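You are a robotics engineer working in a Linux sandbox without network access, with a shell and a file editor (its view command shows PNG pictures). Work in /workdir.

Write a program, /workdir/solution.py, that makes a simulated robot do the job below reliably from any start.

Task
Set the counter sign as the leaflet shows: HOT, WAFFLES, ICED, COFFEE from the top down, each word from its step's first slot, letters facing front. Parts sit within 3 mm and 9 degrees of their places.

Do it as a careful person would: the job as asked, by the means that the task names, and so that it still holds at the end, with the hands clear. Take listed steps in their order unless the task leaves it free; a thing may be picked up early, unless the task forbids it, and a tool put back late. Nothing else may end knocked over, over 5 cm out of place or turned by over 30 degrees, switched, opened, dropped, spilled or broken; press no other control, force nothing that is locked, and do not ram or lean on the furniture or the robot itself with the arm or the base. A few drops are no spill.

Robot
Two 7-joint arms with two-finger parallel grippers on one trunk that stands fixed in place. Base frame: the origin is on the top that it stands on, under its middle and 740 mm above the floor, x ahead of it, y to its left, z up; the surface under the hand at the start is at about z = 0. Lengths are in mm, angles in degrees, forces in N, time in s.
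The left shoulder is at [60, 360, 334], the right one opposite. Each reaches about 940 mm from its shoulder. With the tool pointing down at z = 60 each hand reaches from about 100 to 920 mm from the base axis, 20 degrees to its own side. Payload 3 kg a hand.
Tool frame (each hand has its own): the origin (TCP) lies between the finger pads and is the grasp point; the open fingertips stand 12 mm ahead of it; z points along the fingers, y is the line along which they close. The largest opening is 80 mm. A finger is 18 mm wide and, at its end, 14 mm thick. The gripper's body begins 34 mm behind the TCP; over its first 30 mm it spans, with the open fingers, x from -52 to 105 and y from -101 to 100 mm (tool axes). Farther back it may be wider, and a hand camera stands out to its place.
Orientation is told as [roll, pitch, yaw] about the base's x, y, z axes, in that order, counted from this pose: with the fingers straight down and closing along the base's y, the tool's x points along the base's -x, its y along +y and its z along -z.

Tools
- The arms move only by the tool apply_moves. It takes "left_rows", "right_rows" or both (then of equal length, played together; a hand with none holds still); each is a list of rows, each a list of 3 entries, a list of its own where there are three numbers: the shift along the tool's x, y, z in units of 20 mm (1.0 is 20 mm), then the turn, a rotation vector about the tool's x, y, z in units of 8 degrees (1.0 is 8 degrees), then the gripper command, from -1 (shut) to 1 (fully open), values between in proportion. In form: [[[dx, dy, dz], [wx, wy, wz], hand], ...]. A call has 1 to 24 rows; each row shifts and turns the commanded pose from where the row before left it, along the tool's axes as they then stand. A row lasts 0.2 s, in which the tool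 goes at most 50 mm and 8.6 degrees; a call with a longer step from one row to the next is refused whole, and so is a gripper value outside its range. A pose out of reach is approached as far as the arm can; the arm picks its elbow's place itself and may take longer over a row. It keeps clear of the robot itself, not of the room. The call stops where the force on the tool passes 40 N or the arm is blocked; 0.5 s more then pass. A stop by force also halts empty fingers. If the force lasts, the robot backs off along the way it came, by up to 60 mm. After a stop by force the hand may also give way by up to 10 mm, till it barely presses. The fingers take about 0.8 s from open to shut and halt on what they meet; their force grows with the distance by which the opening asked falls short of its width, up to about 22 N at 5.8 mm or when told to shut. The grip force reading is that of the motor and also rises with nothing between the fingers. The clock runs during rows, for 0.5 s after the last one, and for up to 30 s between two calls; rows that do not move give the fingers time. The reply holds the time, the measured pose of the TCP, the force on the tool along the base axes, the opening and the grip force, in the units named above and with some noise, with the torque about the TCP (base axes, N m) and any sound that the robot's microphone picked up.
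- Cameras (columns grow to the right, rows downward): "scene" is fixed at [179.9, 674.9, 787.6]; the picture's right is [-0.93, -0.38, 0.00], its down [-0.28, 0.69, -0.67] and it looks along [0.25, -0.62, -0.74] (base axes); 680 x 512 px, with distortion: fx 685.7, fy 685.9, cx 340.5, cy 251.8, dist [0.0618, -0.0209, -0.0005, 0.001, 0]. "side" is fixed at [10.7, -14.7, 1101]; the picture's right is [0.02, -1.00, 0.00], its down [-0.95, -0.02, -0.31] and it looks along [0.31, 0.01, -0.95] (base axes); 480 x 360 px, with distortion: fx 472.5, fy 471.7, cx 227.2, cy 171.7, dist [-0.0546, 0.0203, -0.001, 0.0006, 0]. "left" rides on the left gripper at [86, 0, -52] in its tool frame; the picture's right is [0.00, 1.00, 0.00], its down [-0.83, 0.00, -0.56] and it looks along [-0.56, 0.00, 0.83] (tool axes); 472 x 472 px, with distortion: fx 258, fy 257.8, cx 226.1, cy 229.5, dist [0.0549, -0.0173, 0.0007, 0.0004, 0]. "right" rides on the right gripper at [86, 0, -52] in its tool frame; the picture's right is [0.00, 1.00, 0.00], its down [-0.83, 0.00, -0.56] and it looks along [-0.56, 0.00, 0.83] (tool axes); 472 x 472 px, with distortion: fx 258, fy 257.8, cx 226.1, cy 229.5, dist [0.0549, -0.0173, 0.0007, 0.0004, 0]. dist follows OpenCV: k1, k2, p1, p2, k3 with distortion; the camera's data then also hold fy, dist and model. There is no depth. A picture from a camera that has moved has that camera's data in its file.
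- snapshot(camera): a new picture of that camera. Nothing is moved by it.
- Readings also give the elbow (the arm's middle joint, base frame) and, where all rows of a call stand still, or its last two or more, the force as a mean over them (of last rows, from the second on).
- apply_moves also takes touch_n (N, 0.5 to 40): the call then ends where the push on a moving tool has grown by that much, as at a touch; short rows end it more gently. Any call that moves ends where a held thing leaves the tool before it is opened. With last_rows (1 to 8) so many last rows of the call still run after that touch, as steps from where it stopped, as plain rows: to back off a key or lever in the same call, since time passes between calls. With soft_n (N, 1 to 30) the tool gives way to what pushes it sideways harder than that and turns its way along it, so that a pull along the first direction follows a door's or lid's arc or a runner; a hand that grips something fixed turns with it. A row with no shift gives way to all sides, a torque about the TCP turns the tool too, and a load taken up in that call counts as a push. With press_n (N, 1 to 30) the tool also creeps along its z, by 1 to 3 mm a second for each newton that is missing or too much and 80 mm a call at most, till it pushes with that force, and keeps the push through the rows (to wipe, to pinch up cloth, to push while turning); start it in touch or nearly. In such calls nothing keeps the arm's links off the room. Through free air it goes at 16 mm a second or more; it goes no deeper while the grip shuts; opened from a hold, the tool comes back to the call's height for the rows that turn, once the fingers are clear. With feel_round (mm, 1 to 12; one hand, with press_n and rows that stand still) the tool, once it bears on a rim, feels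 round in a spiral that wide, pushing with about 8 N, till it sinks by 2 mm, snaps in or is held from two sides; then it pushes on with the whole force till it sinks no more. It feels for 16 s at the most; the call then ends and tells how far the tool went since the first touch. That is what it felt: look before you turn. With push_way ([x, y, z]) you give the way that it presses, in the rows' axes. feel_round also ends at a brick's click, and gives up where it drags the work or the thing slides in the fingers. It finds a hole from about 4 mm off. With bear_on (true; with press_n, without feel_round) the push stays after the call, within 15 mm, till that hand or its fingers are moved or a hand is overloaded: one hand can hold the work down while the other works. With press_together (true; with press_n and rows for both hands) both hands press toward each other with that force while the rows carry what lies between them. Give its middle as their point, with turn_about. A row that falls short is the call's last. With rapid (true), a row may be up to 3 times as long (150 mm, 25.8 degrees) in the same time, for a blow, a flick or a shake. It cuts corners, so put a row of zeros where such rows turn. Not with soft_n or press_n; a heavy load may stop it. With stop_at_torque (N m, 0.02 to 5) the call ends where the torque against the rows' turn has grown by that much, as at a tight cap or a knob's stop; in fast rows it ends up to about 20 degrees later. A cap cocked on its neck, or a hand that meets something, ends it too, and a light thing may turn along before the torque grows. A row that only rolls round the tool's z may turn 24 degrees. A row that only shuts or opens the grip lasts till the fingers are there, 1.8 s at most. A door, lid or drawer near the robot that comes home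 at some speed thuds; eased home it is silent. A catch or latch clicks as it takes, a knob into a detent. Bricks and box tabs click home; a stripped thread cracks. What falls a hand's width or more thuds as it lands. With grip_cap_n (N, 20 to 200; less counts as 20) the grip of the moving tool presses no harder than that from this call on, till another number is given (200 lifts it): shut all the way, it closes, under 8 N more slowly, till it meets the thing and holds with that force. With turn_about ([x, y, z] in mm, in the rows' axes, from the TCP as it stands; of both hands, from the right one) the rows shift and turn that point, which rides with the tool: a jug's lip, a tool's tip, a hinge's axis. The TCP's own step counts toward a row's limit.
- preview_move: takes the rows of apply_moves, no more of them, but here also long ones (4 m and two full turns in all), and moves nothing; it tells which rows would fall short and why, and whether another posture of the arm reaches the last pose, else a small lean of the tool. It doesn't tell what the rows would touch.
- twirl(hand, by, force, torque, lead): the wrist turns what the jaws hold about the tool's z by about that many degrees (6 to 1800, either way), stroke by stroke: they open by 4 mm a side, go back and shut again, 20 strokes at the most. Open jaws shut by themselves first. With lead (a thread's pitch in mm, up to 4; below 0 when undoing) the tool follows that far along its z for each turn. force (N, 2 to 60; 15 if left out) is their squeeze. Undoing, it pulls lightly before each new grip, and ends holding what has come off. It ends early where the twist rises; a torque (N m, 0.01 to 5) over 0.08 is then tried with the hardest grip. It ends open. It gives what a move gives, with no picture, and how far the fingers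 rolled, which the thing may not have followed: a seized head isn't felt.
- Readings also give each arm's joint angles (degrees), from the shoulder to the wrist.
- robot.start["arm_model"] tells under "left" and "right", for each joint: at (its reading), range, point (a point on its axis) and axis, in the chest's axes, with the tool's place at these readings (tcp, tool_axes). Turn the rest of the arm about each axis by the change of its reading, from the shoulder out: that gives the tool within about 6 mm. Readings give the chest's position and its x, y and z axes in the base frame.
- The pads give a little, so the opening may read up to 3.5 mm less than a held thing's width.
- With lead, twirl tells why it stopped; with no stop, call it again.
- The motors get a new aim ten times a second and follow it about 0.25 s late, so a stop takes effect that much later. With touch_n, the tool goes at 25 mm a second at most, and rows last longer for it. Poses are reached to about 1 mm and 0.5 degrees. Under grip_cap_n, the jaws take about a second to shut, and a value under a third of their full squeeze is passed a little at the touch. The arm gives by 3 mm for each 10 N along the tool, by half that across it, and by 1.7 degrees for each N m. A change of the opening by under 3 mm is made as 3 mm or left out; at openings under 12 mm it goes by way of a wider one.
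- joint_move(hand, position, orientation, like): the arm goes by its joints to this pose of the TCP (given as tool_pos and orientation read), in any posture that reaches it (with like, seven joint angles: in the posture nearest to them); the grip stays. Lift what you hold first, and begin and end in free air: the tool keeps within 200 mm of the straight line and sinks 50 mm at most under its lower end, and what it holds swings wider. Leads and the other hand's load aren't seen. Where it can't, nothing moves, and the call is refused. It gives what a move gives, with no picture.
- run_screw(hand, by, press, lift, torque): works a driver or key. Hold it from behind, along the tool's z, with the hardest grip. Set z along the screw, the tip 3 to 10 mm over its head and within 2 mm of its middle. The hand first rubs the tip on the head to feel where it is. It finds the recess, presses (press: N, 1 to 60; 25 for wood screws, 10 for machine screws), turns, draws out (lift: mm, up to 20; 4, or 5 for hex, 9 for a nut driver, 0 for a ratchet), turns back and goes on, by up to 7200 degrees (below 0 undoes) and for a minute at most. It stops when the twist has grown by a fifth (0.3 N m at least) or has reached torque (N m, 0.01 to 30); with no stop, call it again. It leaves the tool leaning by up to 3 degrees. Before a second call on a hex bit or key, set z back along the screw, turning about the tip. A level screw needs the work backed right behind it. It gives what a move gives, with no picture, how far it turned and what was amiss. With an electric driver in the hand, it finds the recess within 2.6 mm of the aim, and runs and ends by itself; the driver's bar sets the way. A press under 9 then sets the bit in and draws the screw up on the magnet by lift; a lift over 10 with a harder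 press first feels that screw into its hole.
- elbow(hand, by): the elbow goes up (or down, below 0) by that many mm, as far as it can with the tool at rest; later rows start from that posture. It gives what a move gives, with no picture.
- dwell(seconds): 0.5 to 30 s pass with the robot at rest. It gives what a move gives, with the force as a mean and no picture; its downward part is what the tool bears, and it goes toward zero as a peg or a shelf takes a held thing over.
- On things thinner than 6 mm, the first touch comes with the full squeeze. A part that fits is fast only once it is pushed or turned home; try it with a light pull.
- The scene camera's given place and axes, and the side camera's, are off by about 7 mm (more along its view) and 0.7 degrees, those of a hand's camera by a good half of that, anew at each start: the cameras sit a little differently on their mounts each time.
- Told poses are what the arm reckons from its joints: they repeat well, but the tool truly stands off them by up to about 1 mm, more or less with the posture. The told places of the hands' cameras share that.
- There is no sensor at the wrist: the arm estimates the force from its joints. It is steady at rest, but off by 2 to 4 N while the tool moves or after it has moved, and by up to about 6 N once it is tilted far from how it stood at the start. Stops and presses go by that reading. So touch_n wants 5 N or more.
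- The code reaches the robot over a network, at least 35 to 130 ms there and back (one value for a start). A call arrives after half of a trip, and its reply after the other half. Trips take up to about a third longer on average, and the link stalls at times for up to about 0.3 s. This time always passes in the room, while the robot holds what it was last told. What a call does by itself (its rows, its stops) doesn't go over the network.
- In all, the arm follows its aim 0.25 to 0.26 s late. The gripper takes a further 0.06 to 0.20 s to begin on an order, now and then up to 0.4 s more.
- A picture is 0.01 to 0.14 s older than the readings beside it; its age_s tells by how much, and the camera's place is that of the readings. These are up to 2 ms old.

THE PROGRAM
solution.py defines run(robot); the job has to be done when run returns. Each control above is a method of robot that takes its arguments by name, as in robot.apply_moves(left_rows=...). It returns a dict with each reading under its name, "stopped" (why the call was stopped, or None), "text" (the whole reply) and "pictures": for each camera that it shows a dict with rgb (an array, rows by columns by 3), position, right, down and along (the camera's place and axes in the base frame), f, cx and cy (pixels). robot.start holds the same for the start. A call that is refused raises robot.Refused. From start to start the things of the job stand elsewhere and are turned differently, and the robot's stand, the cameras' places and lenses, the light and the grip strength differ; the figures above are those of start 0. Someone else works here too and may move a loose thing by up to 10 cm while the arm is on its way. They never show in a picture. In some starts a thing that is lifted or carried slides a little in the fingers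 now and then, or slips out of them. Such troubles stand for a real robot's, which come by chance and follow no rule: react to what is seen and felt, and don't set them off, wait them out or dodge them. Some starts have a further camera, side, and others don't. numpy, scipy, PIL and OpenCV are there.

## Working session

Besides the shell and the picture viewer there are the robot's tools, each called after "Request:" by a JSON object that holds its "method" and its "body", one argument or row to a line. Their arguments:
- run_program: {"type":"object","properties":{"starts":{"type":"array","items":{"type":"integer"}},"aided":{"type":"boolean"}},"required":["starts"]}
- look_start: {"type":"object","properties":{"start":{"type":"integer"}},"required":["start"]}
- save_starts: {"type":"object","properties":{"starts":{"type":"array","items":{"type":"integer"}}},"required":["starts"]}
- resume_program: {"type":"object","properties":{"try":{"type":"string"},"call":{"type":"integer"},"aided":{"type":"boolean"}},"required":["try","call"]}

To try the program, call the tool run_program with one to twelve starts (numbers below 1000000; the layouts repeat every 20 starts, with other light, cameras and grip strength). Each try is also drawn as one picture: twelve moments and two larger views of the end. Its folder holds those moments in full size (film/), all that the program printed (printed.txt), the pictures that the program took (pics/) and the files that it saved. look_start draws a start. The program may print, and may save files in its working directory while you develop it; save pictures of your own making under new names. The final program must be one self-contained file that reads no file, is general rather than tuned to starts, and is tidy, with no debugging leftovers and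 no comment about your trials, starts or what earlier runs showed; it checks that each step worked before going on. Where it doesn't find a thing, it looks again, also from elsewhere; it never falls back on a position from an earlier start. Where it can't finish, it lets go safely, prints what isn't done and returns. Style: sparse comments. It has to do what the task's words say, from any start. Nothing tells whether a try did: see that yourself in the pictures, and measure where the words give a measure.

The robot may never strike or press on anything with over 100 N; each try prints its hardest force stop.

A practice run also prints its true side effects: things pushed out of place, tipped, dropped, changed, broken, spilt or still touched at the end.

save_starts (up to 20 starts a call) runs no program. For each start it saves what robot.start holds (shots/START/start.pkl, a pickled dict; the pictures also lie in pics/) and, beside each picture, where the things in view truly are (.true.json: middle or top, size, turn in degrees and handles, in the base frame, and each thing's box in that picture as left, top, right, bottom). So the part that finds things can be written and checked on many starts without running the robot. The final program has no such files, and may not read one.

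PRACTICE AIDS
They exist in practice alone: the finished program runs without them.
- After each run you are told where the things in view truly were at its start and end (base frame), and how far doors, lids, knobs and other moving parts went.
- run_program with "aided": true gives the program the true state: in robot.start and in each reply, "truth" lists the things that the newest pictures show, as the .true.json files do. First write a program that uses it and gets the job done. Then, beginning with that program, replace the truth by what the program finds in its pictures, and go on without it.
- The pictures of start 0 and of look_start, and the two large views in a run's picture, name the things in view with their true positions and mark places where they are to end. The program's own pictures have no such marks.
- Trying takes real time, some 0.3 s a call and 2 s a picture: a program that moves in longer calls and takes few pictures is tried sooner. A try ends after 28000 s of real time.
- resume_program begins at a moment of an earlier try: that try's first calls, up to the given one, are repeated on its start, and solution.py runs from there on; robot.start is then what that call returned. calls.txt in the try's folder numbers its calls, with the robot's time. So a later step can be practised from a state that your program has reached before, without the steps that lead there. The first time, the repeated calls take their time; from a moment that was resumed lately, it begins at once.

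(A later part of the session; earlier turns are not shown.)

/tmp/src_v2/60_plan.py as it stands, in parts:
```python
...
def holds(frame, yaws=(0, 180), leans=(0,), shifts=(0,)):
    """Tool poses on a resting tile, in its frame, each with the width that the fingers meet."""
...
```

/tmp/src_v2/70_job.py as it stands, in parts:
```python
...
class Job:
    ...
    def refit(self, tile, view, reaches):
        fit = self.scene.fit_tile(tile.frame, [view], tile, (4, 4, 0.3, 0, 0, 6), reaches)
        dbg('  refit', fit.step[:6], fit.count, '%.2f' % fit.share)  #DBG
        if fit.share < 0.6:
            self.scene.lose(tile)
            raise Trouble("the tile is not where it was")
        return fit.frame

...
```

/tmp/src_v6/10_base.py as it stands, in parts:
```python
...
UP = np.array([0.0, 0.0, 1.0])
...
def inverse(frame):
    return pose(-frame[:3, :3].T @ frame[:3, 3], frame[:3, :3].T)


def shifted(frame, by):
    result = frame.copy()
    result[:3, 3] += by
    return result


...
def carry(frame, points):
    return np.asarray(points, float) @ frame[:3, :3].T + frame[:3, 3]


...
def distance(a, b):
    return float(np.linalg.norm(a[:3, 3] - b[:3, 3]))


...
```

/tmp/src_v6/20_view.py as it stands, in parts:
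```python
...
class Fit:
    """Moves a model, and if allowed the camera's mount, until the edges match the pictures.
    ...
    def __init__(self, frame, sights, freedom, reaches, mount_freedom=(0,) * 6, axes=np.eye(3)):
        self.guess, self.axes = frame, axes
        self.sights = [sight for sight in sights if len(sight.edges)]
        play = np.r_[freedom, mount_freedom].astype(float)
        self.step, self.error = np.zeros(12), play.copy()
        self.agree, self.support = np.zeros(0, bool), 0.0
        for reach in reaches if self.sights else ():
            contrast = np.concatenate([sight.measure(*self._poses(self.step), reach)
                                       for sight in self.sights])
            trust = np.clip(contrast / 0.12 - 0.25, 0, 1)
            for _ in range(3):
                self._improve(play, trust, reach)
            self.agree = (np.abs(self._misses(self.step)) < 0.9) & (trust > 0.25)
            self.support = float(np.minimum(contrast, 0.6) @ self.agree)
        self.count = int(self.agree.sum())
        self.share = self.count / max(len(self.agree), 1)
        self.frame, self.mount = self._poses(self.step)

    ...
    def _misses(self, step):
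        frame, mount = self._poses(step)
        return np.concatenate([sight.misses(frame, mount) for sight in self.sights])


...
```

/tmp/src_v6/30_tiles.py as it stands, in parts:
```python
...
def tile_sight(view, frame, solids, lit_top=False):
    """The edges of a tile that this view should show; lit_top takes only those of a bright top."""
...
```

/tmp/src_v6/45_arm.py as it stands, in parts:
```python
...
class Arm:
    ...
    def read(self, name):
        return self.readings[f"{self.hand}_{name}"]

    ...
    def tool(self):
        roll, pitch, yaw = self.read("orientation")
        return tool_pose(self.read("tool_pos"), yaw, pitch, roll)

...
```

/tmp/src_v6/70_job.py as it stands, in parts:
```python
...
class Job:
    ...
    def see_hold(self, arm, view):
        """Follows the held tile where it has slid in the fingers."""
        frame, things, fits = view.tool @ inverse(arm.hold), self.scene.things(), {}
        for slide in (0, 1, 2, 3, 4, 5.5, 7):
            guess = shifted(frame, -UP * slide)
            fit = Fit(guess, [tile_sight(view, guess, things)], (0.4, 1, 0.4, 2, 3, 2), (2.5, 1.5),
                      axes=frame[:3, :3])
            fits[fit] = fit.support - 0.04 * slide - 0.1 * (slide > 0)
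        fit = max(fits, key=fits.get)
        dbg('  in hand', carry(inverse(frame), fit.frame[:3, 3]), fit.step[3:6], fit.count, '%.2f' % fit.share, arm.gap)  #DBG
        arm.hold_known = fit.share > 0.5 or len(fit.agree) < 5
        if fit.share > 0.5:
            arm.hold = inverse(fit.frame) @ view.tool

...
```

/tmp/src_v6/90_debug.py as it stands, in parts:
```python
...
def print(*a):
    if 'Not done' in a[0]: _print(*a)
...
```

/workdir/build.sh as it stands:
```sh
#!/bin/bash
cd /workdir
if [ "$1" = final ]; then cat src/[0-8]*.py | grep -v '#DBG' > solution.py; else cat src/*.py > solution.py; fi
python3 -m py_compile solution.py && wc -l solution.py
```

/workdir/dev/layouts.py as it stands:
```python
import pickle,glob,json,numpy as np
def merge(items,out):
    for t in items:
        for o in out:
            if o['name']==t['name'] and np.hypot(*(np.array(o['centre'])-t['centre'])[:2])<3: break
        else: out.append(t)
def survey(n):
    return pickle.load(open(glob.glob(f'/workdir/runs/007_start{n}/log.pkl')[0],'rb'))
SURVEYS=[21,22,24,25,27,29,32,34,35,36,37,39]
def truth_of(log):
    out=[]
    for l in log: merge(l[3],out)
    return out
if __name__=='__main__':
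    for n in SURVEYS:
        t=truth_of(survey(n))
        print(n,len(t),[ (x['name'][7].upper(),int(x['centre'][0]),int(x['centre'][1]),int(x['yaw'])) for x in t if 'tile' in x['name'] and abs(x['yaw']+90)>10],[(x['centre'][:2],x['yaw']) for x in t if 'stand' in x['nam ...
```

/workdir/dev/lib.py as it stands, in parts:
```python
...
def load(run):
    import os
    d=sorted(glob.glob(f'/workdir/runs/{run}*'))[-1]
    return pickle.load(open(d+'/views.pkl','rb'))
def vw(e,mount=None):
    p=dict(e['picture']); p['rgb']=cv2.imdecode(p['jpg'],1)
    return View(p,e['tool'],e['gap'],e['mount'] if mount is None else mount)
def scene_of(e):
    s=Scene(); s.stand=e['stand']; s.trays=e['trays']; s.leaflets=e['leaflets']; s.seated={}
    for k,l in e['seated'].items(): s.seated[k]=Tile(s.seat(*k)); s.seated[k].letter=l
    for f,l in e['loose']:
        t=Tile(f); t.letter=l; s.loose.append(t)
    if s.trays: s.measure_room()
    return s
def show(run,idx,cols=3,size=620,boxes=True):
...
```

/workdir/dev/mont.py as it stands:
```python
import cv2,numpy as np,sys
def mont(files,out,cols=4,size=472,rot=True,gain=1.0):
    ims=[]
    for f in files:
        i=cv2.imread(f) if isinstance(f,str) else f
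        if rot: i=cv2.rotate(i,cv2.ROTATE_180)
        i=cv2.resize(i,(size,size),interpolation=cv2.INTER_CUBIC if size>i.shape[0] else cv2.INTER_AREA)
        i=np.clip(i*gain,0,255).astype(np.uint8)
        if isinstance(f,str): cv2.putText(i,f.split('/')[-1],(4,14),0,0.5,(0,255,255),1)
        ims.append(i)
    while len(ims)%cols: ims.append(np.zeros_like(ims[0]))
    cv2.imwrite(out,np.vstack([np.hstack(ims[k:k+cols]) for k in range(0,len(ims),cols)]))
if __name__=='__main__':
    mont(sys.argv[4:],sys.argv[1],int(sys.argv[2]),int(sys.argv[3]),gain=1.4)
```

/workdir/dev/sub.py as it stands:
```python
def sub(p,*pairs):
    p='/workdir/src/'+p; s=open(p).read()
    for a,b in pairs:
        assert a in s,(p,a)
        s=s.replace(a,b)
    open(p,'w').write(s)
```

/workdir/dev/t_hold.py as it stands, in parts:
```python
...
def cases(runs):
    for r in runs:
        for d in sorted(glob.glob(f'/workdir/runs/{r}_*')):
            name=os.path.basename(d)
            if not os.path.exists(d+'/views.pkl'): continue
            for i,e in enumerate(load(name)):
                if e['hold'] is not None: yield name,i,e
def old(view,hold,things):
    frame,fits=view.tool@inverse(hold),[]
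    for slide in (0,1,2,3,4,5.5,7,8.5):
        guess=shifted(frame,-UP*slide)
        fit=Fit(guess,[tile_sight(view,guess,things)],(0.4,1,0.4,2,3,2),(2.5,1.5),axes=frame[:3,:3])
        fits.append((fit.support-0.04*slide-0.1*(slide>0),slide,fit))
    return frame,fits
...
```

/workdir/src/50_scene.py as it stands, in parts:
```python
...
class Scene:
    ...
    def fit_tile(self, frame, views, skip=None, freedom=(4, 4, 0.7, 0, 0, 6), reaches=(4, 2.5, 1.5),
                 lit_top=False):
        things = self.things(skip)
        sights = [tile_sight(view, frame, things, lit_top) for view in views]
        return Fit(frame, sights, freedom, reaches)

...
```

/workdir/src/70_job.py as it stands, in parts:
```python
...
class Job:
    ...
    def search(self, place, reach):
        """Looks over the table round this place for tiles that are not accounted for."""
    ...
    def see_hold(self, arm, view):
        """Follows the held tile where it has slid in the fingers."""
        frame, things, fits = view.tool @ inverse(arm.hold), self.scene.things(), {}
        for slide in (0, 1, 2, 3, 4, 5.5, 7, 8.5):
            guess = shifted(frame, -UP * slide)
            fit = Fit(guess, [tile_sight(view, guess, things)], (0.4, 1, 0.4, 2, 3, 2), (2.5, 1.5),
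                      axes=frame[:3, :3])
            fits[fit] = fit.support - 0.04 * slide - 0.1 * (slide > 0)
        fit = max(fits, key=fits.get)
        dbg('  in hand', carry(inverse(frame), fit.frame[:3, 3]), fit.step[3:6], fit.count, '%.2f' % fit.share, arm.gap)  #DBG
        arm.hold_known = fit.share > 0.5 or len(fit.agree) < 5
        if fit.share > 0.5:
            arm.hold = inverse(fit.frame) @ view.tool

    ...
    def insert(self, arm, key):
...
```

View /workdir/view/a.png

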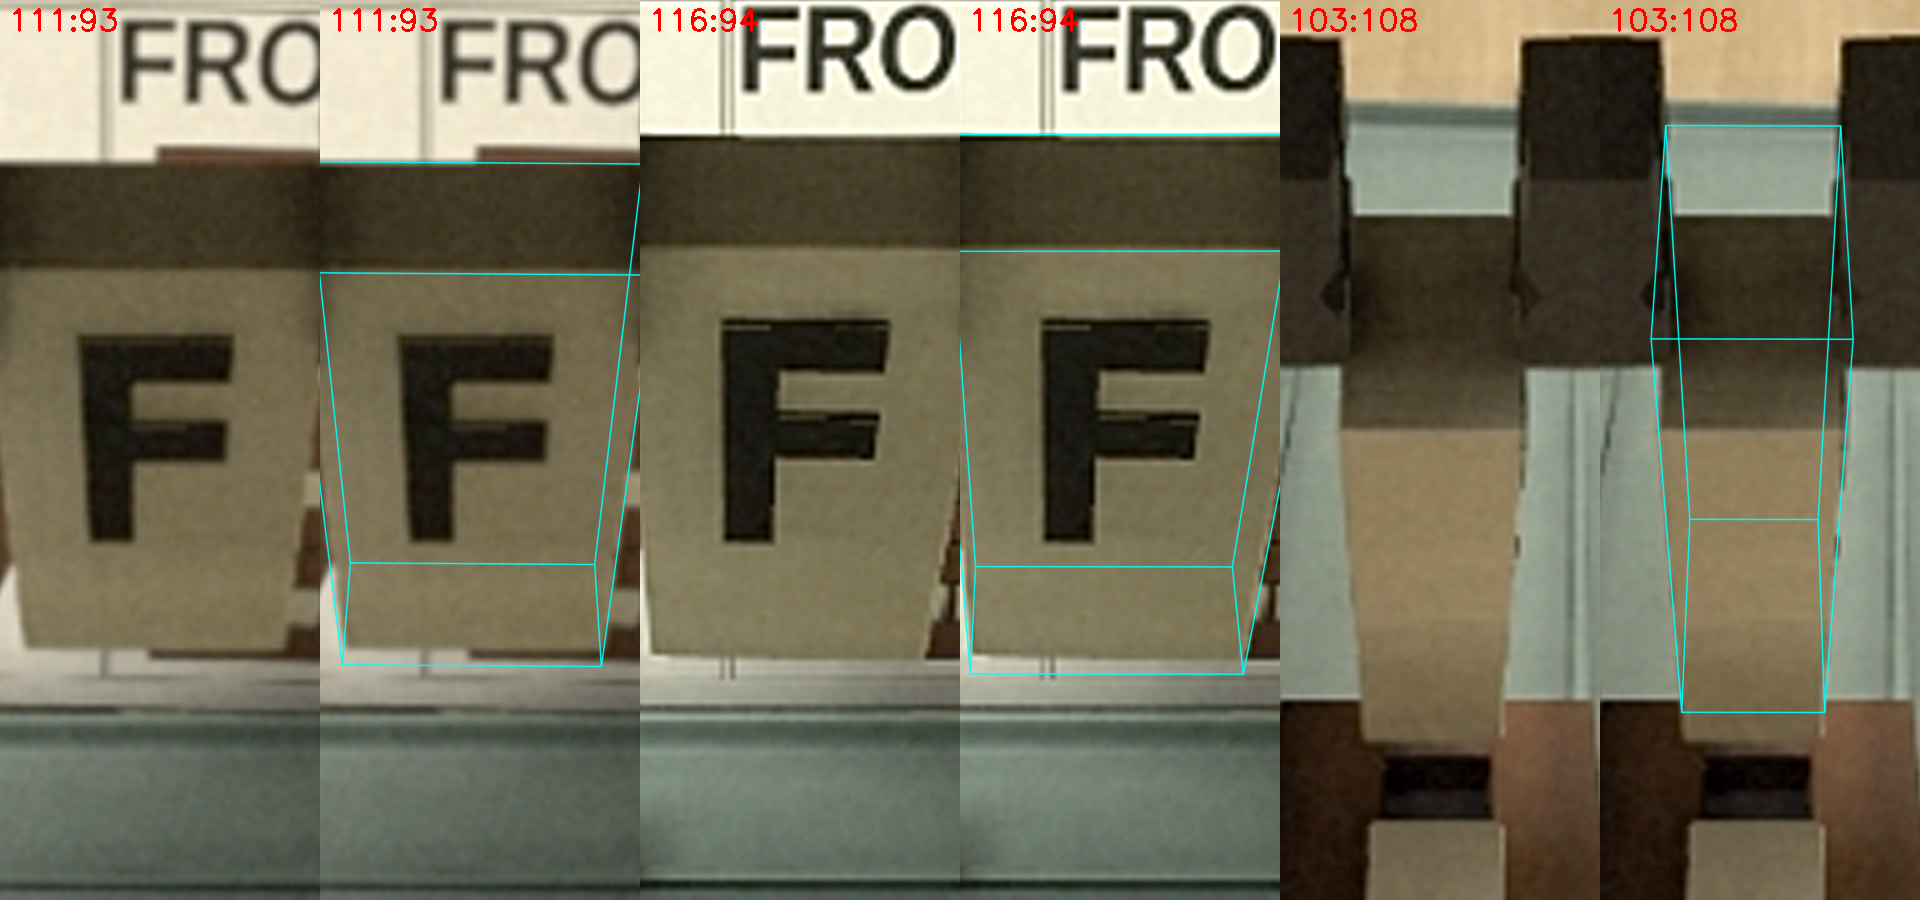

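```bash
cd /workdir/dev; ls ../runs | sed 's/_start.*//' | uniq -c | tr '\n' ' '; python3 - <<'E'
from t_hold import *
for r in ['015','016','017','018','019','020','021','022','023','024','025','026','028']:
    n=t=0; ex=None
    for name,i,e in cases([r]):
        n+=1; t+=e.get('truth') is not None; ex=e.get('truth') or ex
    print(r,n,t, ex and ex[1])
E
```

```text
      1 002       1 003       1 004       1 005       1 006      12 007       1 008       1 009       1 010       1 011       4 012       1 013       1 014       4 015       1 016       1 017       8 018       6 019       1 020       2 021       2 022       6 023       4 024       4 025       4 026      10 027       1 028      10 029 015 45 45 {'name': 'letter c tile', 'centre': [277.0, 193.0, 26.0], 'size': [26.0, 15.0, 44.0], 'yaw': -91.0, 'tilt': 0, 'foot_top_z': [4.0, 48.0]}
016 0 0 None
017 0 0 None
018 525 525 {'name': 'letter c tile', 'centre': [326.0, 21.0, 72.0], 'size': [26.0, 15.0, 44.0], 'yaw': -89.0, 'tilt': 0, 'foot_top_z': [50.0, 94.0]}
019 311 311 {'name': 'letter c tile', 'centre': [340.0, 27.0, 72.0], 'size': [26.0, 15.0, 44.0], 'yaw': -94.0, 'tilt': 0, 'foot_top_z': [50.0, 94.0]}
020 0 0 None
021 36 36 {'name': 'letter c tile', 'centre': [206.0, 23.0, 72.0], 'size': [26.0, 15.0, 44.0], 'yaw': -88.0, 'tilt': 0, 'foot_top_z': [50.0, 94.0]}
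022 24 24 {'name': 'letter c tile', 'centre': [189.0, 56.0, 38.0], 'size': [26.0, 15.0, 44.0], 'yaw': -89.0, 'tilt': 0, 'foot_top_z': [16.0, 60.0]}
023 0 0 None
024 185 185 {'name': 'letter c tile', 'centre': [303.0, -23.0, 72.0], 'size': [26.0, 15.0, 44.0], 'yaw': -93.0, 'tilt': 0, 'foot_top_z': [50.0, 94.0]}
025 208 208 {'name': 'letter c tile', 'centre': [415.0, -176.0, 26.0], 'size': [26.0, 15.0, 44.0], 'yaw': 90.0, 'tilt': 0, 'foot_top_z': [4.0, 48.0]}
026 195 195 {'name': 'letter c tile', 'centre': [350.0, 24.0, 72.0], 'size': [26.0, 15.0, 44.0], 'yaw': -89.0, 'tilt': 0, 'foot_top_z': [50.0, 94.0]}
028 0 0 None
```

```bash
cd /workdir/dev; cat > t_hold2.py <<'E'
from t_hold import *
D=[]
for name,i,e in cases(['015','018','019','021','022','024','025','026']):
    try: things=scene_of(e).things()
    except Exception as x: continue
    v=vw(e); frame=v.tool@inverse(e['hold'])
    c=[t for t in e['truth'] if 'tile' in t['name'] and np.linalg.norm(np.array(t['centre'])-frame[:3,3])<14]
    if not c: continue
    t=c[0]; e=dict(e); e.pop('truth')
    D.append((name,i,e,things,t))
pickle.dump(D,open('/tmp/holdsA.pkl','wb'))
err=[]
for name,i,e,things,t in D:
    v=vw(e); frame,fits=old(v,e['hold'],things)
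    s,slide,fit=max(fits,key=lambda f:f[0])
    d0=(np.array(t['centre'])-frame[:3,3])@frame[:3,:3]; d=(np.array(t['centre'])-fit.frame[:3,3])@frame[:3,:3]
    err.append(np.r_[d0,d])
    if abs(d[0])>1.8 or abs(d[2])>1.8 or abs(d0[2])>1.8: print(name,i,'slide',slide,'prior err',d0,'err',d,'tilt',t['tilt'],'pitch %.1f'%fit.step[4],'up',frame[2,:3].round(), 'gap',e['gap'])
print(len(D),np.mean(err,axis=0),np.std(err,axis=0))
E
python3 t_hold2.py
```

```text
018_start42 45 slide 3 prior err [ 0.14 -0.71 -3.98] err [-0.17 -1.22 -0.56] tilt 1 pitch -0.5 up [0. 0. 1.] gap 12.6
018_start42 46 slide 3 prior err [ 0.51 -0.27 -4.09] err [ 0.13 -0.31 -0.76] tilt 1 pitch -0.6 up [0. 0. 1.] gap 12.6
018_start42 85 slide 3 prior err [ 0.28 -0.82 -4.1 ] err [-0.36 -0.89 -0.35] tilt 0 pitch -0.5 up [ 0. -0.  1.] gap 12.6
018_start42 86 slide 4 prior err [ 0.72 -0.19 -4.  ] err [ 0.45 -0.16 -0.  ] tilt 0 pitch -0.6 up [ 0. -0.  1.] gap 12.6
018_start44 20 slide 2 prior err [ 0.16  0.64 -2.66] err [-0.21 -0.35 -0.38] tilt 3 pitch 0.0 up [0. 0. 1.] gap 13.0
018_start44 21 slide 3 prior err [ 0.68  0.9  -2.96] err [0.76 0.1  0.05] tilt 3 pitch -0.7 up [0. 0. 1.] gap 13.0
018_start44 103 slide 2 prior err [ 0.18  0.63 -2.33] err [0.09 0.19 0.14] tilt 1 pitch 1.2 up [-0.  0.  1.] gap 12.7
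018_start44 104 slide 2 prior err [ 0.47  0.49 -2.33] err [0.69 0.09 0.03] tilt 1 pitch 1.2 up [0. 0. 1.] gap 12.7
018_start44 121 slide 3 prior err [ 0.73 -0.36 -2.89] err [ 0.6  -0.77  0.31] tilt 1 pitch 0.6 up [ 0. -0.  1.] gap 12.7
018_start44 122 slide 2 prior err [ 0.67  0.16 -2.89] err [ 0.33 -0.3  -1.56] tilt 1 pitch -3.0 up [ 0. -0.  1.] gap 12.7
018_start47 57 slide 1 prior err [ 0.35  0.93 -1.95] err [ 0.18  0.04 -0.29] tilt 2 pitch -0.3 up [-0.  0.  1.] gap 13.8
018_start47 77 slide 2 prior err [ 0.13  0.67 -1.82] err [ 0.19 -0.29 -0.25] tilt 2 pitch 0.4 up [ 0. -0.  1.] gap 13.8
018_start49 40 slide 3 prior err [ 1.01  0.02 -2.6 ] err [0.49 0.19 0.88] tilt 3 pitch -1.9 up [-0. -0.  1.] gap 13.7
018_start49 41 slide 2 prior err [ 1.12  0.5  -2.3 ] err [ 0.5  -0.19 -0.17] tilt 3 pitch 0.5 up [-0. -0.  1.] gap 13.7
019_start47 120 slide 5.5 prior err [ 0.17  0.01 -0.09] err [-0.01  0.4   5.38] tilt 0 pitch -1.4 up [ 0. -0.  1.] gap 25.5
019_start47 141 slide 2 prior err [ 0.97  0.16 -2.62] err [ 0.53  0.27 -0.13] tilt 0 pitch 0.6 up [-0.  0.  1.] gap 13.0
019_start47 165 slide 2 prior err [ 0.24  1.47 -2.27] err [-0.13  0.54 -0.38] tilt 3 pitch -0.1 up [-0.  0.  1.] gap 13.8
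019_start56 72 slide 5.5 prior err [ 0.64  0.89 -0.08] err [0.43 0.73 5.55] tilt 0 pitch -0.9 up [-0.  0.  1.] gap 25.0
019_start56 107 slide 1 prior err [ 0.83  0.61 -2.2 ] err [ 1.24 -0.34 -0.68] tilt 2 pitch 0.8 up [0. 0. 1.] gap 13.7
021_start47 48 slide 1 prior err [ 1.27  0.3  -2.63] err [ 0.96 -0.   -1.15] tilt 1 pitch 0.5 up [0. 0. 1.] gap 13.8
021_start54 38 slide 3 prior err [-1.03 -0.66 -0.26] err [-1.08 -1.14  3.06] tilt 0 pitch 0.0 up [-0.  0.  1.] gap 25.5
024_start81 102 slide 0 prior err [-3.82  0.75  0.36] err [-3.44  0.83  0.86] tilt 92 pitch 4.1 up [ 0. -1.  0.] gap 43.0
024_start83 130 slide 0 prior err [ 0.18 -0.46 -1.84] err [ 0.05 -1.61 -0.98] tilt 1 pitch -0.7 up [0. 0. 1.] gap 25.1
024_start85 79 slide 0 prior err [-0.33  0.02 -4.71] err [-0.37  0.34 -4.65] tilt 180 pitch 2.0 up [-0. -0.  1.] gap 25.0
024_start85 87 slide 0 prior err [-4.06 -0.23 -2.71] err [-3.87 -0.79 -2.79] tilt 90 pitch -1.5 up [-1.  0.  0.] gap 13.8
024_start85 124 slide 0 prior err [ 0.23 -0.63 -3.32] err [ 0.12 -0.57 -2.98] tilt 180 pitch 1.9 up [0. 0. 1.] gap 25.0
025_start82 96 slide 0 prior err [-1.57  0.02 -2.  ] err [-1.71  0.21 -1.43] tilt 0 pitch -2.6 up [0. 0. 1.] gap 13.3
025_start86 96 slide 2 prior err [-0.59  0.58 -3.63] err [-0.46 -0.67 -0.86] tilt 4 pitch 0.2 up [0. 0. 1.] gap 12.9
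025_start86 117 slide 1 prior err [-0.38  1.24 -2.17] err [-0.43 -0.2  -0.93] tilt 0 pitch -1.2 up [ 0. -0.  1.] gap 25.2
025_start86 125 slide 4 prior err [-0.61 -0.22 -0.98] err [-0.68  0.45  3.57] tilt 0 pitch -0.7 up [ 0. -0.  1.] gap 25.3
025_start86 138 slide 1 prior err [ 0.12  1.8  -2.09] err [ 0.    0.19 -0.86] tilt 1 pitch -0.0 up [ 0. -0.  1.] gap 25.2
025_start86 160 slide 1 prior err [ 1.14  0.07 -2.47] err [ 0.85 -0.78 -1.04] tilt 2 pitch 0.3 up [-0. -0.  1.] gap 13.8
025_start88 152 slide 0 prior err [ 1.41 -0.67 -1.44] err [ 1.85 -0.97 -1.63] tilt 0 pitch 1.2 up [ 0. -0.  1.] gap 13.8
026_start87 89 slide 5.5 prior err [ 4.25  0.77 -0.23] err [4.02 0.79 5.66] tilt 29 pitch 0.5 up [ 0. -0.  1.] gap 13.7
026_start87 113 slide 8.5 prior err [-0.01 -0.13 -0.47] err [-0.15 -0.63  8.44] tilt 0 pitch -1.4 up [ 0. -0.  1.] gap 25.1
026_start87 158 slide 5.5 prior err [ 0.83  0.2  -0.4 ] err [0.75 0.48 5.62] tilt 0 pitch -0.7 up [-0.  0.  1.] gap 25.1
026_start88 137 slide 0 prior err [ 0.58 -0.11 -2.24] err [ 0.47  1.1  -1.95] tilt 2 pitch -1.1 up [-0.  0.  1.] gap 25.4
026_start89 38 slide 0 prior err [-1.62 -0.15  0.1 ] err [-2.12 -0.54 -0.17] tilt 1 pitch -1.2 up [ 0. -0.  1.] gap 14.0
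026_start90 43 slide 3 prior err [ 0.87  0.28 -3.69] err [ 0.49 -0.02 -0.16] tilt 1 pitch 0.7 up [0. 0. 1.] gap 12.8
1186 [ 0.08 -0.13 -0.19  0.06 -0.36 -0.12] [0.66 0.58 0.6  0.58 0.56 0.65]
```

```bash
cd /workdir/dev; python3 - <<'E'
from lib import *
import re,os
S=[]
for d in sorted(glob.glob('/workdir/runs/02[79]_*')):
    L=open(d+'/out.txt').read().split('\n'); k=0
    for j,l in enumerate(L):
        if 'MOVE' in l: k=0
        if 'refit' in l:
            k+=1; st=np.array(re.search(r'\[(.*)\]',l).group(1).split(),float); sh=float(l.split()[-1])
            S.append((k,*st,sh))
            if np.hypot(*st[:2])>1.6 or abs(st[5])>3 or sh<.66: print(os.path.basename(d),L[j-1].split()[-1],k,l[8:])
S=np.array(S)
for k in (1,2): print(k,(S[:,0]==k).sum(),S[S[:,0]==k].mean(0),S[S[:,0]==k].std(0))
E
python3 - <<'E'
import sys; sys.path.insert(0,'/workdir/dev')
from lib import *
show('029_start113',[33,34,35],3,640)
E
```

```text
027_start100 111] 1  refit [ 1.41  1.12 -0.05  0.    0.   -0.24] 15 1.00
027_start105 40] 1  refit [ 2.12  1.09  0.04  0.    0.   -1.7 ] 7 0.70
027_start105 41] 2  refit [-1.84  0.01 -0.26  0.    0.    2.28] 13 1.00
027_start105 117] 1  refit [1.45 0.78 0.16 0.   0.   0.39] 13 1.00
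027_start106 23] 1  refit [-1.68 -0.93  0.08  0.    0.   -0.19] 10 1.00
027_start106 36] 1  refit [-1.34  1.42  0.08  0.    0.   -0.32] 10 1.00
027_start106 52] 1  refit [-2.2  -1.48  0.12  0.    0.    0.14] 19 1.00
027_start106 79] 1  refit [-1.08  1.26 -0.08  0.    0.   -0.26] 10 1.00
027_start106 84] 1  refit [-1.81 -0.39  0.13  0.    0.   -0.61] 10 1.00
027_start106 92] 1  refit [ 1.61  0.21 -0.03  0.    0.   -0.55] 10 1.00
027_start106 97] 1  refit [-1.64  1.14  0.07  0.    0.   -0.27] 14 0.93
027_start106 129] 1  refit [-2.18 -1.21  0.15  0.    0.    0.4 ] 13 1.00
027_start107 16] 1  refit [ 0.86  1.54  0.16  0.    0.   -0.37] 11 1.00
027_start107 50] 1  refit [-1.31 -1.44  0.1   0.    0.    0.41] 10 1.00
027_start107 87] 1  refit [ 1.3   1.93  0.09  0.    0.   -1.01] 11 0.92
027_start107 92] 1  refit [ 0.97  1.94  0.27  0.    0.   -1.17] 15 1.00
027_start107 119] 1  refit [ 1.28  2.12  0.04  0.    0.   -0.93] 10 0.91
027_start107 127] 1  refit [-2.24 -0.81  0.04  0.    0.   -0.4 ] 10 1.00
027_start107 132] 1  refit [ 1.14  2.27 -0.01  0.    0.    0.2 ] 10 1.00
029_start111 21] 2  refit [ 0.11 -0.39  0.1   0.    0.   -5.18] 7 0.47
029_start112 115] 2  refit [ 0.36 -1.6   0.27  0.    0.   -0.43] 12 0.92
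029_start113 34] 2  refit [0.26 2.22 0.19 0.   0.   2.02] 12 0.80
029_start114 53] 1  refit [-2.46  0.31  0.1   0.    0.   -0.03] 12 1.00
029_start114 101] 1  refit [-0.42  0.77  0.02  0.    0.    3.09] 10 1.00
029_start115 17] 1  refit [ 0.53  2.42 -0.04  0.    0.    0.04] 10 1.00
029_start115 22] 1  refit [-0.23  2.22  0.07  0.    0.   -1.67] 10 1.00
029_start115 27] 1  refit [ 0.29  2.34 -0.04  0.    0.    0.51] 10 1.00
029_start115 32] 1  refit [-0.3   2.28 -0.08  0.    0.   -0.4 ] 10 1.00
029_start115 42] 1  refit [-0.56  2.32  0.12  0.    0.    1.08] 10 1.00
029_start115 48] 1  refit [-0.77  3.02 -0.    0.    0.    0.15] 13 1.00
029_start115 61] 1  refit [-0.48  2.35  0.05  0.    0.    0.48] 10 1.00
029_start115 80] 1  refit [ 0.37  3.01  0.08  0.    0.   -0.43] 10 1.00
029_start115 103] 1  refit [0.13 1.99 0.02 0.   0.   0.56] 14 0.93
029_start115 122] 1  refit [-0.33  2.79  0.05  0.    0.   -0.61] 10 1.00
029_start116 101] 2  refit [ 0.11 -0.73  0.63  0.    0.    3.25] 12 0.92
029_start116 138] 1  refit [-1.17 -1.11  0.1   0.    0.   -0.4 ] 10 1.00
029_start118 46] 1  refit [1.36 0.89 0.18 0.   0.   0.47] 13 0.81
029_start118 78] 1  refit [ 0.41  1.6   0.12  0.    0.   -0.15] 8 0.80
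029_start118 118] 1  refit [ 1.19 -1.31 -0.08  0.    0.    0.43] 10 0.83
1 490 [ 1.    0.02  0.13  0.05  0.    0.   -0.04  0.99] [0.   0.59 0.68 0.08 0.   0.   0.56 0.03]
2 490 [ 2.   -0.02  0.07  0.18  0.    0.   -0.06  0.93] [0.   0.31 0.47 0.25 0.   0.   0.71 0.08]
```

View /workdir/view/a.png

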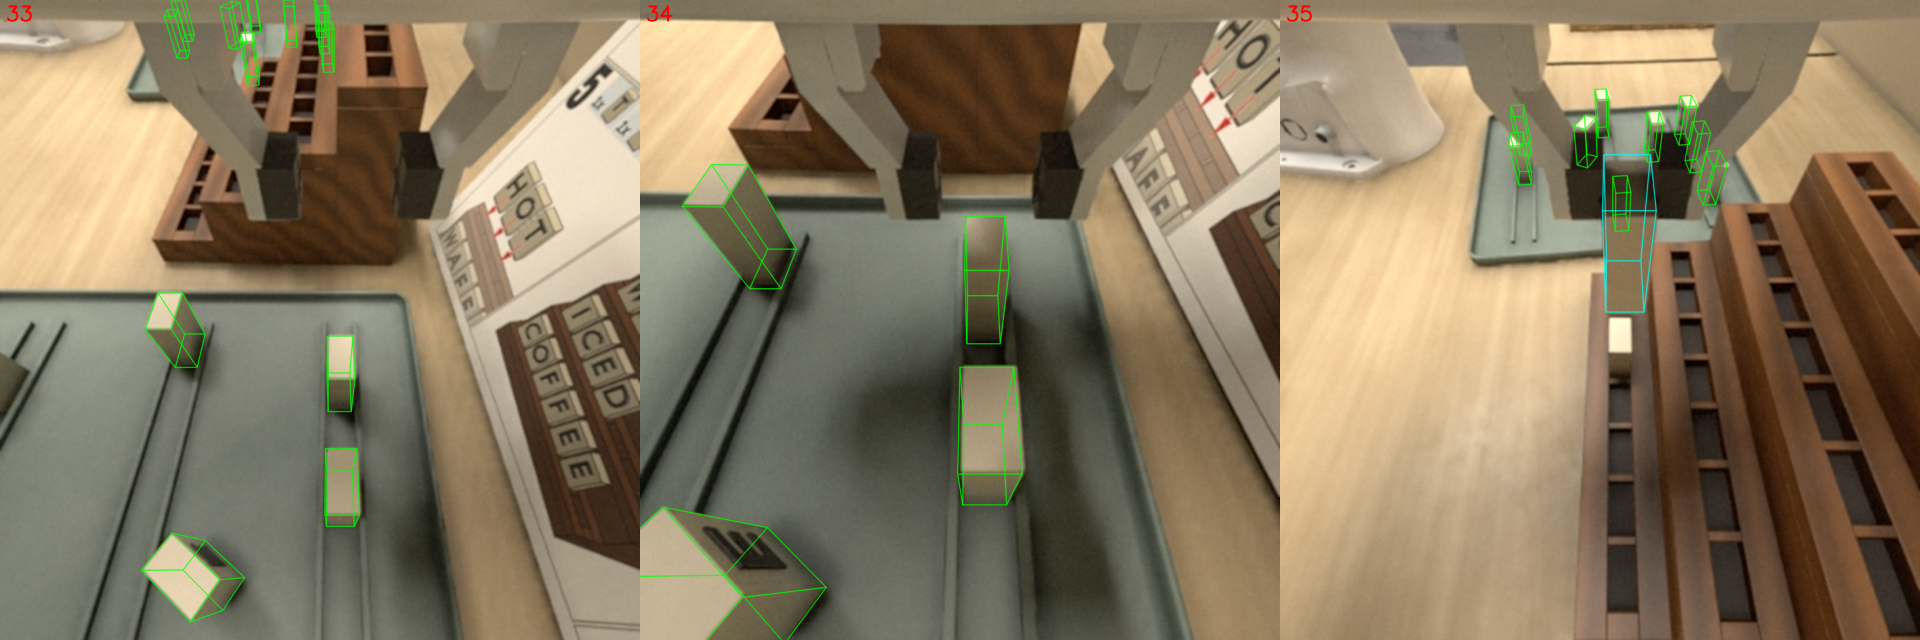

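```bash
cd /workdir/dev; cat > t_hold3.py <<'E'
from t_hold import *
class Fit2(Fit):
    def __init__(s,frame,sights,*a,**k):
        super().__init__(frame,sights,*a,**k)
class Spy(Sight):
    def measure(s,*a):
        s.contrast=super().measure(*a); return s.contrast
def cands(v,frame,things,freedom=(0.4,1,0.4,2,3,2),slides=(0,1,2,3,4,5.5,7,8.5)):
    out=[]
    for slide in slides:
        guess=shifted(frame,-UP*slide)
        s=tile_sight(v,guess,things); s=Spy(s.view,s.image,s.edges,s.signed)
        fit=Fit(guess,[s],freedom,(2.5,1.5),axes=frame[:3,:3])
        if not len(s.edges): continue
        out.append(dict(slide=slide,frame=fit.frame,step=fit.step,agree=fit.agree,contrast=s.contrast,edges=s.edges,miss=fit._misses(fit.step)))
    return out
if __name__=='__main__':
    A=pickle.load(open('/tmp/holdsA.pkl','rb')); B=pickle.load(open('/tmp/holds.pkl','rb'))
    R=[]
    rng=np.random.default_rng(0)
    for name,i,e,things,t in A+[(n,i,e,scene_of(e).things(),None) for n,i,e in B]:
        v=vw(e); frame=v.tool@inverse(e['hold'])
        s=rng.choice([1.5,2,2.5,3,3.5,4,5,7]); 
        R.append(dict(name=name,i=i,gap=e['gap'],frame=frame,t=t,c=cands(v,frame,things),s=s,cs=cands(v,shifted(frame,UP*s),things)))
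    pickle.dump(R,open('/tmp/holdR.pkl','wb'))
E
time python3 t_hold3.py
```

```text
real	4m47.235s
user	4m46.053s
sys	0m1.128s
```

```bash
cd /workdir/dev; cat > t_hold4.py <<'E'
from lib import *
R=pickle.load(open('/tmp/holdR.pkl','rb'))
falseB={('027_start108',43),('027_start109',92),('029_start111',18),('029_start111',93),('029_start116',94),('029_start119',72),('027_start100',52)}
def sc_old(c): return np.minimum(c['contrast'],.6)@c['agree']-.04*c['slide']-.1*(c['slide']>0)
def foot(f): return carry(f,(0,0,-22))
# reference pose of each view
for r in R:
    r['ok']=abs(r['frame'][2,2])>.95 and r['frame'][2,2]>0 and len(r['c'])==8 and len(r['cs'])==8
    if not r['ok']: continue
    best=max(r['c'],key=sc_old)
    if r['t'] is not None:
        d0=(np.array(r['t']['centre'])-r['frame'][:3,3])@r['frame'][:3,:3]
        if abs(d0[0])>1.8 or r['t']['tilt']>6: r['ok']=False; continue
        r['slid']=d0[2]<-1.7; r['dz']=d0[2] if r['slid'] else 0
        if -1.7<=d0[2]<-1.1: r['ok']=False
    else:
        dz=(best['frame']-r['frame'])[2,3]
        r['slid']=dz<-1.2 and (r['name'],r['i']) not in falseB; r['dz']=dz if r['slid'] else 0
        if (r['name'],r['i']) in {('029_start111',19),('029_start113',35)}: r['ok']=False
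def evaluate(sc,verbose=False):
    res={}
    for r in R:
        if not r['ok']: continue
        for kind,cs in (('real' if r['slid'] else 'still',r['c']),('synth',r['cs'])):
            if kind=='synth' and r['slid']: continue
            c=max(cs,key=sc); e=(foot(c['frame'])-foot(r['frame'])-UP*r['dz'])@r['frame'][:3,:3]
            bad=abs(e[0])>1.7 or abs(e[2])>1.7
            res.setdefault((kind,r['gap']>20),[]).append((bad,abs(e[0]),abs(e[2])))
            if verbose and bad and kind!='synth': print('  ',kind,r['name'],r['i'],r['gap'],c['slide'],e,'dz %.1f'%r['dz'],c['step'][4].round(1))
    return ' '.join('%s%s %d/%d'%(k[0],'W' if k[1] else 'n',sum(x[0] for x in v),len(v)) for k,v in sorted(res.items()))
def mk(cap,a,b,c):
    def sc(k): return np.mean(np.minimum(k['contrast'],cap)*k['agree'])/cap-a*(k['slide']>0)-b*k['slide']-c*(k['step'][4]/3)**2
    return sc
if __name__=='__main__':
    print('old',evaluate(sc_old,True))
    for cap in (.15,.3,.6):
        for a,b,c in ((0.01,.004,0),(0.01,.004,.05),(.01,.004,.12),(.03,.01,.05),(.01,.015,.1),(.05,.01,.1)):
            print(cap,a,b,c,evaluate(mk(cap,a,b,c)))
E
python3 t_hold4.py
```

```text
   still 018_start49 35 13.8 2 [ 2.15  0.76 -2.28] dz 0.0 -4.5
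   still 019_start47 120 25.5 5.5 [ 0.7  -0.96 -5.46] dz 0.0 -1.4
   still 019_start56 72 25.0 5.5 [ 0.55 -0.02 -5.63] dz 0.0 -0.9
   still 021_start54 38 25.5 3 [ 0.05  0.12 -3.32] dz 0.0 0.0
   still 025_start86 125 25.3 4 [ 0.34 -0.77 -4.55] dz 0.0 -0.7
   still 026_start87 113 25.1 8.5 [ 0.68  1.03 -8.9 ] dz 0.0 -1.4
   still 026_start87 158 25.1 5.5 [ 0.36 -0.9  -6.01] dz 0.0 -0.7
   real 026_start88 137 25.4 0 [ 0.54 -2.34  1.98] dz -2.2 -1.1
   still 027_start108 43 13.5 2 [ 2.09  0.65 -2.08] dz 0.0 -4.6
   still 027_start109 92 25.2 8.5 [ 0.81  1.42 -8.88] dz 0.0 -1.1
   still 029_start111 18 13.5 2 [-2.04 -0.04 -2.35] dz 0.0 5.4
   still 029_start111 93 25.2 8.5 [ 0.35  0.2  -8.64] dz 0.0 -0.2
   still 029_start116 94 25.3 8.5 [ 0.43  1.57 -8.32] dz 0.0 -0.7
   still 029_start119 72 13.6 1 [-1.93  0.22 -0.31] dz 0.0 3.9
old realn 0/42 realW 1/10 stilln 4/1845 stillW 9/133 synthn 72/1845 synthW 5/133
0.15 0.01 0.004 0 realn 2/42 realW 0/10 stilln 7/1845 stillW 3/133 synthn 36/1845 synthW 3/133
0.15 0.01 0.004 0.05 realn 0/42 realW 0/10 stilln 6/1845 stillW 3/133 synthn 26/1845 synthW 3/133
0.15 0.01 0.004 0.12 realn 0/42 realW 0/10 stilln 6/1845 stillW 3/133 synthn 18/1845 synthW 3/133
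0.15 0.03 0.01 0.05 realn 0/42 realW 0/10 stilln 2/1845 stillW 2/133 synthn 46/1845 synthW 6/133
0.15 0.01 0.015 0.1 realn 0/42 realW 0/10 stilln 3/1845 stillW 2/133 synthn 43/1845 synthW 5/133
0.15 0.05 0.01 0.1 realn 0/42 realW 0/10 stilln 1/1845 stillW 1/133 synthn 56/1845 synthW 6/133
0.3 0.01 0.004 0 realn 0/42 realW 0/10 stilln 3/1845 stillW 2/133 synthn 19/1845 synthW 2/133
0.3 0.01 0.004 0.05 realn 0/42 realW 0/10 stilln 2/1845 stillW 2/133 synthn 13/1845 synthW 2/133
0.3 0.01 0.004 0.12 realn 0/42 realW 0/10 stilln 2/1845 stillW 3/133 synthn 9/1845 synthW 2/133
0.3 0.03 0.01 0.05 realn 0/42 realW 1/10 stilln 0/1845 stillW 1/133 synthn 21/1845 synthW 4/133
0.3 0.01 0.015 0.1 realn 0/42 realW 0/10 stilln 2/1845 stillW 1/133 synthn 20/1845 synthW 5/133
0.3 0.05 0.01 0.1 realn 0/42 realW 1/10 stilln 0/1845 stillW 1/133 synthn 25/1845 synthW 6/133
0.6 0.01 0.004 0 realn 0/42 realW 1/10 stilln 6/1845 stillW 4/133 synthn 30/1845 synthW 5/133
0.6 0.01 0.004 0.05 realn 0/42 realW 1/10 stilln 3/1845 stillW 4/133 synthn 14/1845 synthW 5/133
0.6 0.01 0.004 0.12 realn 0/42 realW 1/10 stilln 2/1845 stillW 4/133 synthn 12/1845 synthW 5/133
0.6 0.03 0.01 0.05 realn 0/42 realW 1/10 stilln 0/1845 stillW 1/133 synthn 27/1845 synthW 7/133
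0.6 0.01 0.015 0.1 realn 0/42 realW 1/10 stilln 2/1845 stillW 1/133 synthn 26/1845 synthW 8/133
0.6 0.05 0.01 0.1 realn 1/42 realW 1/10 stilln 0/1845 stillW 1/133 synthn 34/1845 synthW 8/133
```

```bash
cd /workdir/dev; python3 - <<'E'
from t_hold4 import *
for cap in (.25,.3,.4):
    for a,b,c in ((.03,.004,.1),(.03,.007,.1),(.04,.004,.1),(.03,.007,.2),(.025,.008,.07)):
        print(cap,a,b,c,evaluate(mk(cap,a,b,c)))
print(evaluate(mk(.3,.03,.007,.1),True))
E
```

```text
0.25 0.03 0.004 0.1 realn 0/42 realW 0/10 stilln 2/1845 stillW 2/133 synthn 16/1845 synthW 3/133
0.25 0.03 0.007 0.1 realn 0/42 realW 0/10 stilln 2/1845 stillW 2/133 synthn 19/1845 synthW 4/133
0.25 0.04 0.004 0.1 realn 0/42 realW 0/10 stilln 2/1845 stillW 2/133 synthn 18/1845 synthW 3/133
0.25 0.03 0.007 0.2 realn 0/42 realW 0/10 stilln 2/1845 stillW 2/133 synthn 17/1845 synthW 3/133
0.25 0.025 0.008 0.07 realn 0/42 realW 0/10 stilln 1/1845 stillW 2/133 synthn 20/1845 synthW 4/133
0.3 0.03 0.004 0.1 realn 0/42 realW 0/10 stilln 2/1845 stillW 2/133 synthn 12/1845 synthW 3/133
0.3 0.03 0.007 0.1 realn 0/42 realW 1/10 stilln 2/1845 stillW 2/133 synthn 17/1845 synthW 4/133
0.3 0.04 0.004 0.1 realn 0/42 realW 1/10 stilln 2/1845 stillW 2/133 synthn 16/1845 synthW 3/133
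0.3 0.03 0.007 0.2 realn 0/42 realW 0/10 stilln 2/1845 stillW 2/133 synthn 16/1845 synthW 3/133
0.3 0.025 0.008 0.07 realn 0/42 realW 0/10 stilln 1/1845 stillW 1/133 synthn 18/1845 synthW 4/133
0.4 0.03 0.004 0.1 realn 0/42 realW 1/10 stilln 2/1845 stillW 1/133 synthn 11/1845 synthW 2/133
0.4 0.03 0.007 0.1 realn 0/42 realW 1/10 stilln 2/1845 stillW 1/133 synthn 14/1845 synthW 4/133
0.4 0.04 0.004 0.1 realn 0/42 realW 1/10 stilln 2/1845 stillW 1/133 synthn 11/1845 synthW 2/133
0.4 0.03 0.007 0.2 realn 0/42 realW 1/10 stilln 2/1845 stillW 1/133 synthn 10/1845 synthW 4/133
0.4 0.025 0.008 0.07 realn 0/42 realW 1/10 stilln 1/1845 stillW 1/133 synthn 14/1845 synthW 4/133
   still 026_start87 113 25.1 5.5 [ 0.09 -2.29 -5.61] dz 0.0 -0.2
   real 026_start88 137 25.4 0 [ 0.54 -2.34  1.98] dz -2.2 -1.1
   still 026_start90 106 13.6 3 [ 0.09  0.29 -2.39] dz 0.0 0.7
   still 027_start100 52 13.6 2 [ 0.18  1.35 -2.17] dz 0.0 -0.7
   still 029_start111 93 25.2 8.5 [ 0.35  0.2  -8.64] dz 0.0 -0.2
realn 0/42 realW 1/10 stilln 2/1845 stillW 2/133 synthn 17/1845 synthW 4/133
```

```bash
cd /workdir/dev; python3 - <<'E'
from sub import sub
sub('20_view.py',
("self.agree, self.support = np.zeros(0, bool), 0.0","self.agree, self.support, self.clarity = np.zeros(0, bool), 0.0, 0.0"),
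("            self.support = float(np.minimum(contrast, 0.6) @ self.agree)\n","            self.support = float(np.minimum(contrast, 0.6) @ self.agree)\n            self.clarity = float(np.mean(np.minimum(contrast / 0.3, 1) * self.agree))\n"))
sub('70_job.py',
("for slide in (0, 1, 2, 3, 4, 5.5, 7, 8.5):","for slide in (0, 1, 2, 3, 4, 5.5, 7):"),
("fits[fit] = fit.support - 0.04 * slide - 0.1 * (slide > 0)","fits[fit] = fit.clarity - 0.03 * (slide > 0) - 0.009 * slide - (fit.step[4] / 12) ** 2"))
E
cat > t_aim.py <<'E'
from lib import *
import re,os
out=[]
for d in sorted(glob.glob('/workdir/runs/02[79]_*')):
    L=open(d+'/out.txt').read().split('\n'); k=0; name=os.path.basename(d); V=load(name)
    for j,l in enumerate(L):
        if 'MOVE' in l: k=0
        if 'refit' in l:
            k+=1
            if k!=2 or 'view' not in L[j-1]: continue
            i=int(L[j-1].split()[-1][:-1]); e=V[i]; s=scene_of(e); v=vw(e)
            tile=min(s.loose,key=lambda t:distance(t.frame,v.tool))
            a=s.refit(tile,v,4,(4,2)); b=s.refit(tile,v,1,(2.5,1.5))
            c=s.fit_tile(tile.frame,[vw(V[i-1]),v],tile,(4,4,.3,0,0,6),(4,2))
            loc=lambda f: np.r_[f.step[:3]@tile.frame[:3,:3],f.step[5],f.share,f.clarity]
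            out.append([loc(a),loc(b),loc(c)])
            if np.abs(loc(a)-loc(b))[:2].max()>.6 or np.abs(loc(a)[:2]).max()>1.3 or b.share<.7: print(name,i,*out[-1])
out=np.array(out); print(out.mean(0)); print(out.std(0))
E
python3 t_aim.py
```

```text
027_start100 47 [ 0.77  0.11 -0.01 -1.71  0.71  0.67] [-0.19  0.13  0.09 -0.97  0.71  0.69] [-0.05  0.09  0.1  -1.18  0.83  0.82]
027_start102 88 [ 0.13 -0.06  0.84 -0.8   0.85  0.8 ] [ 0.09 -0.67  0.36 -0.22  0.85  0.83] [ 0.08 -0.39  0.83 -0.65  0.87  0.83]
027_start102 96 [ 0.78  0.27  0.03 -0.08  1.    0.85] [-0.14  0.31  0.32 -0.21  0.87  0.74] [-0.03  0.2   0.35 -0.58  0.92  0.84]
027_start103 68 [ 1.1   0.21 -0.22  0.15  1.    0.94] [-0.04  0.22  0.22  0.38  1.    0.93] [-0.12  0.14  0.28  0.17  1.    0.96]
027_start105 41 [ 1.83 -0.19 -0.26  2.28  1.    0.92] [ 0.17 -0.18  0.28  1.66  0.92  0.8 ] [ 0.68 -0.15  0.24  1.88  0.78  0.69]
027_start105 55 [-0.27 -0.24  0.38  1.2   0.69  0.63] [ 0.11 -0.2   0.22  0.63  0.69  0.61] [-0.24 -0.16  0.43  0.83  0.87  0.8 ]
027_start105 107 [-0.76  0.45  0.37 -0.52  0.93  0.81] [-0.13  0.42  0.22 -0.33  0.87  0.78] [-0.11  0.32  0.19 -0.67  0.88  0.83]
027_start106 133 [-1.32  0.08  0.26  0.15  1.    0.92] [-1.13  0.07  0.16  0.13  0.93  0.85] [-0.27  0.04 -0.4   0.2   1.    0.95]
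027_start108 122 [-0.18  0.02  0.1  -0.2   0.67  0.58] [-0.33 -0.21 -0.07  1.22  0.67  0.58] [ 0.05 -0.02  0.27  0.24  0.76  0.71]
029_start111 21 [ 0.39  0.1   0.1  -5.18  0.47  0.4 ] [-0.25 -0.26  0.07 -1.42  0.27  0.22] [-0.08  0.29  0.15 -4.26  0.6   0.48]
029_start112 115 [ 1.64 -0.02  0.27 -0.43  0.92  0.83] [ 0.38 -0.04  0.41  0.02  0.85  0.72] [ 0.22 -0.04  1.08  0.09  0.83  0.79]
029_start113 29 [ 0.48 -0.38  0.2   0.8   0.73  0.7 ] [ 0.17 -0.22 -0.03  0.29  0.67  0.63] [-0.06 -0.13 -0.16  0.07  0.8   0.78]
029_start113 34 [-2.23  0.16  0.19  2.02  0.8   0.74] [-0.1   0.18  0.05  0.66  0.8   0.68] [0.19 0.07 0.41 0.81 0.77 0.75]
029_start115 112 [ 0.92 -0.09 -0.07  0.73  1.    1.  ] [ 0.18 -0.06  0.25  0.39  0.93  0.92] [-0.11 -0.04  0.51  0.35  0.92  0.91]
029_start116 74 [0.79 0.18 0.27 0.08 1.   0.87] [ 0.06  0.2   0.38 -0.15  0.87  0.78] [-0.12  0.16  0.84 -0.33  1.    0.92]
029_start117 104 [-0.58  0.2   0.16 -0.08  0.87  0.82] [ 0.17  0.16 -0.1   0.24  1.    0.92] [ 0.05  0.12 -0.18  0.08  0.96  0.92]
029_start119 50 [-1.01 -0.21  0.67  0.06  1.    0.93] [-0.05 -0.24  0.32  0.46  0.87  0.87] [-0.27 -0.14  0.42  0.65  0.92  0.92]
[[-0.04 -0.    0.18 -0.06  0.93  0.85]
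 [-0.04  0.    0.15 -0.06  0.92  0.85]
 [-0.01 -0.    0.28 -0.05  0.94  0.89]]
[[0.5  0.26 0.25 0.71 0.08 0.1 ]
 [0.41 0.25 0.2  0.55 0.09 0.1 ]
 [0.17 0.19 0.31 0.55 0.06 0.06]]
```

```bash
cd /workdir; for d in runs/0*; do [ -f $d/out.txt ] && n=$(grep -c "STAND LOST" $d/out.txt) && [ "$n" != 0 ] && echo $d $(grep -m2 -E "STAND LOST" $d/out.txt | cut -c1-80); done; ls runs/029_start110 runs/029_start110/film; head -c 600 runs/029_start110/calls.txt
```

```text
runs/019_start47 162.6 STAND LOST 68 0.16 [ 2.56 -1.17 -0.88]
runs/021_start47 137.2 STAND LOST 68 0.25 [-1.77 0.28 1.14]
runs/021_start54 141.8 STAND LOST 49 0.16 [-0.39 2.41 1.31]
runs/022_start47 152.5 STAND LOST 67 0.15 [ 1.35 -2.93 -0.77]
runs/022_start54 135.7 STAND LOST 49 0.33 [-1.51 -0.34 0.21]
runs/029_start110:
calls.txt
film
film.png
out.txt
pics
printed.txt
solution.py
views.pkl

runs/029_start110/film:
00_0s.png
01_37s.png
02_73s.png
03_98s.png
04_141s.png
05_205s.png
06_287s.png
07_396s.png
08_546s.png
09_639s.png
10_748s.png
11_832s.png
1 1.3 s joint_move
2 2.6 s joint_move
3 4.5 s joint_move
4 6.6 s joint_move
5 8.6 s joint_move
6 8.7 s snapshot
7 12.2 s joint_move
8 12.3 s snapshot
9 14.4 s joint_move
10 14.5 s snapshot
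11 16.6 s joint_move
12 18.5 s joint_move
13 18.5 s snapshot
14 19.6 s joint_move
15 19.6 s snapshot
16 21.3 s joint_move
17 23.4 s joint_move
18 24.8 s joint_move
19 24.9 s snapshot
20 29.1 s joint_move
21 29.2 s snapshot
22 31.4 s joint_move
23 31.5 s snapshot
24 33.6 s joint_move
25 35.6 s joint_move
26 35.7 s snapshot
27 36.7 s joint_move
28 36.8 s snapshot
29 43.9 s joint_move
30 43.9 s snapshot
31 46.4
```

```bash
cd /workdir; ./build.sh; cp -r src /tmp/src_v7
```

```text
1983 solution.py
```

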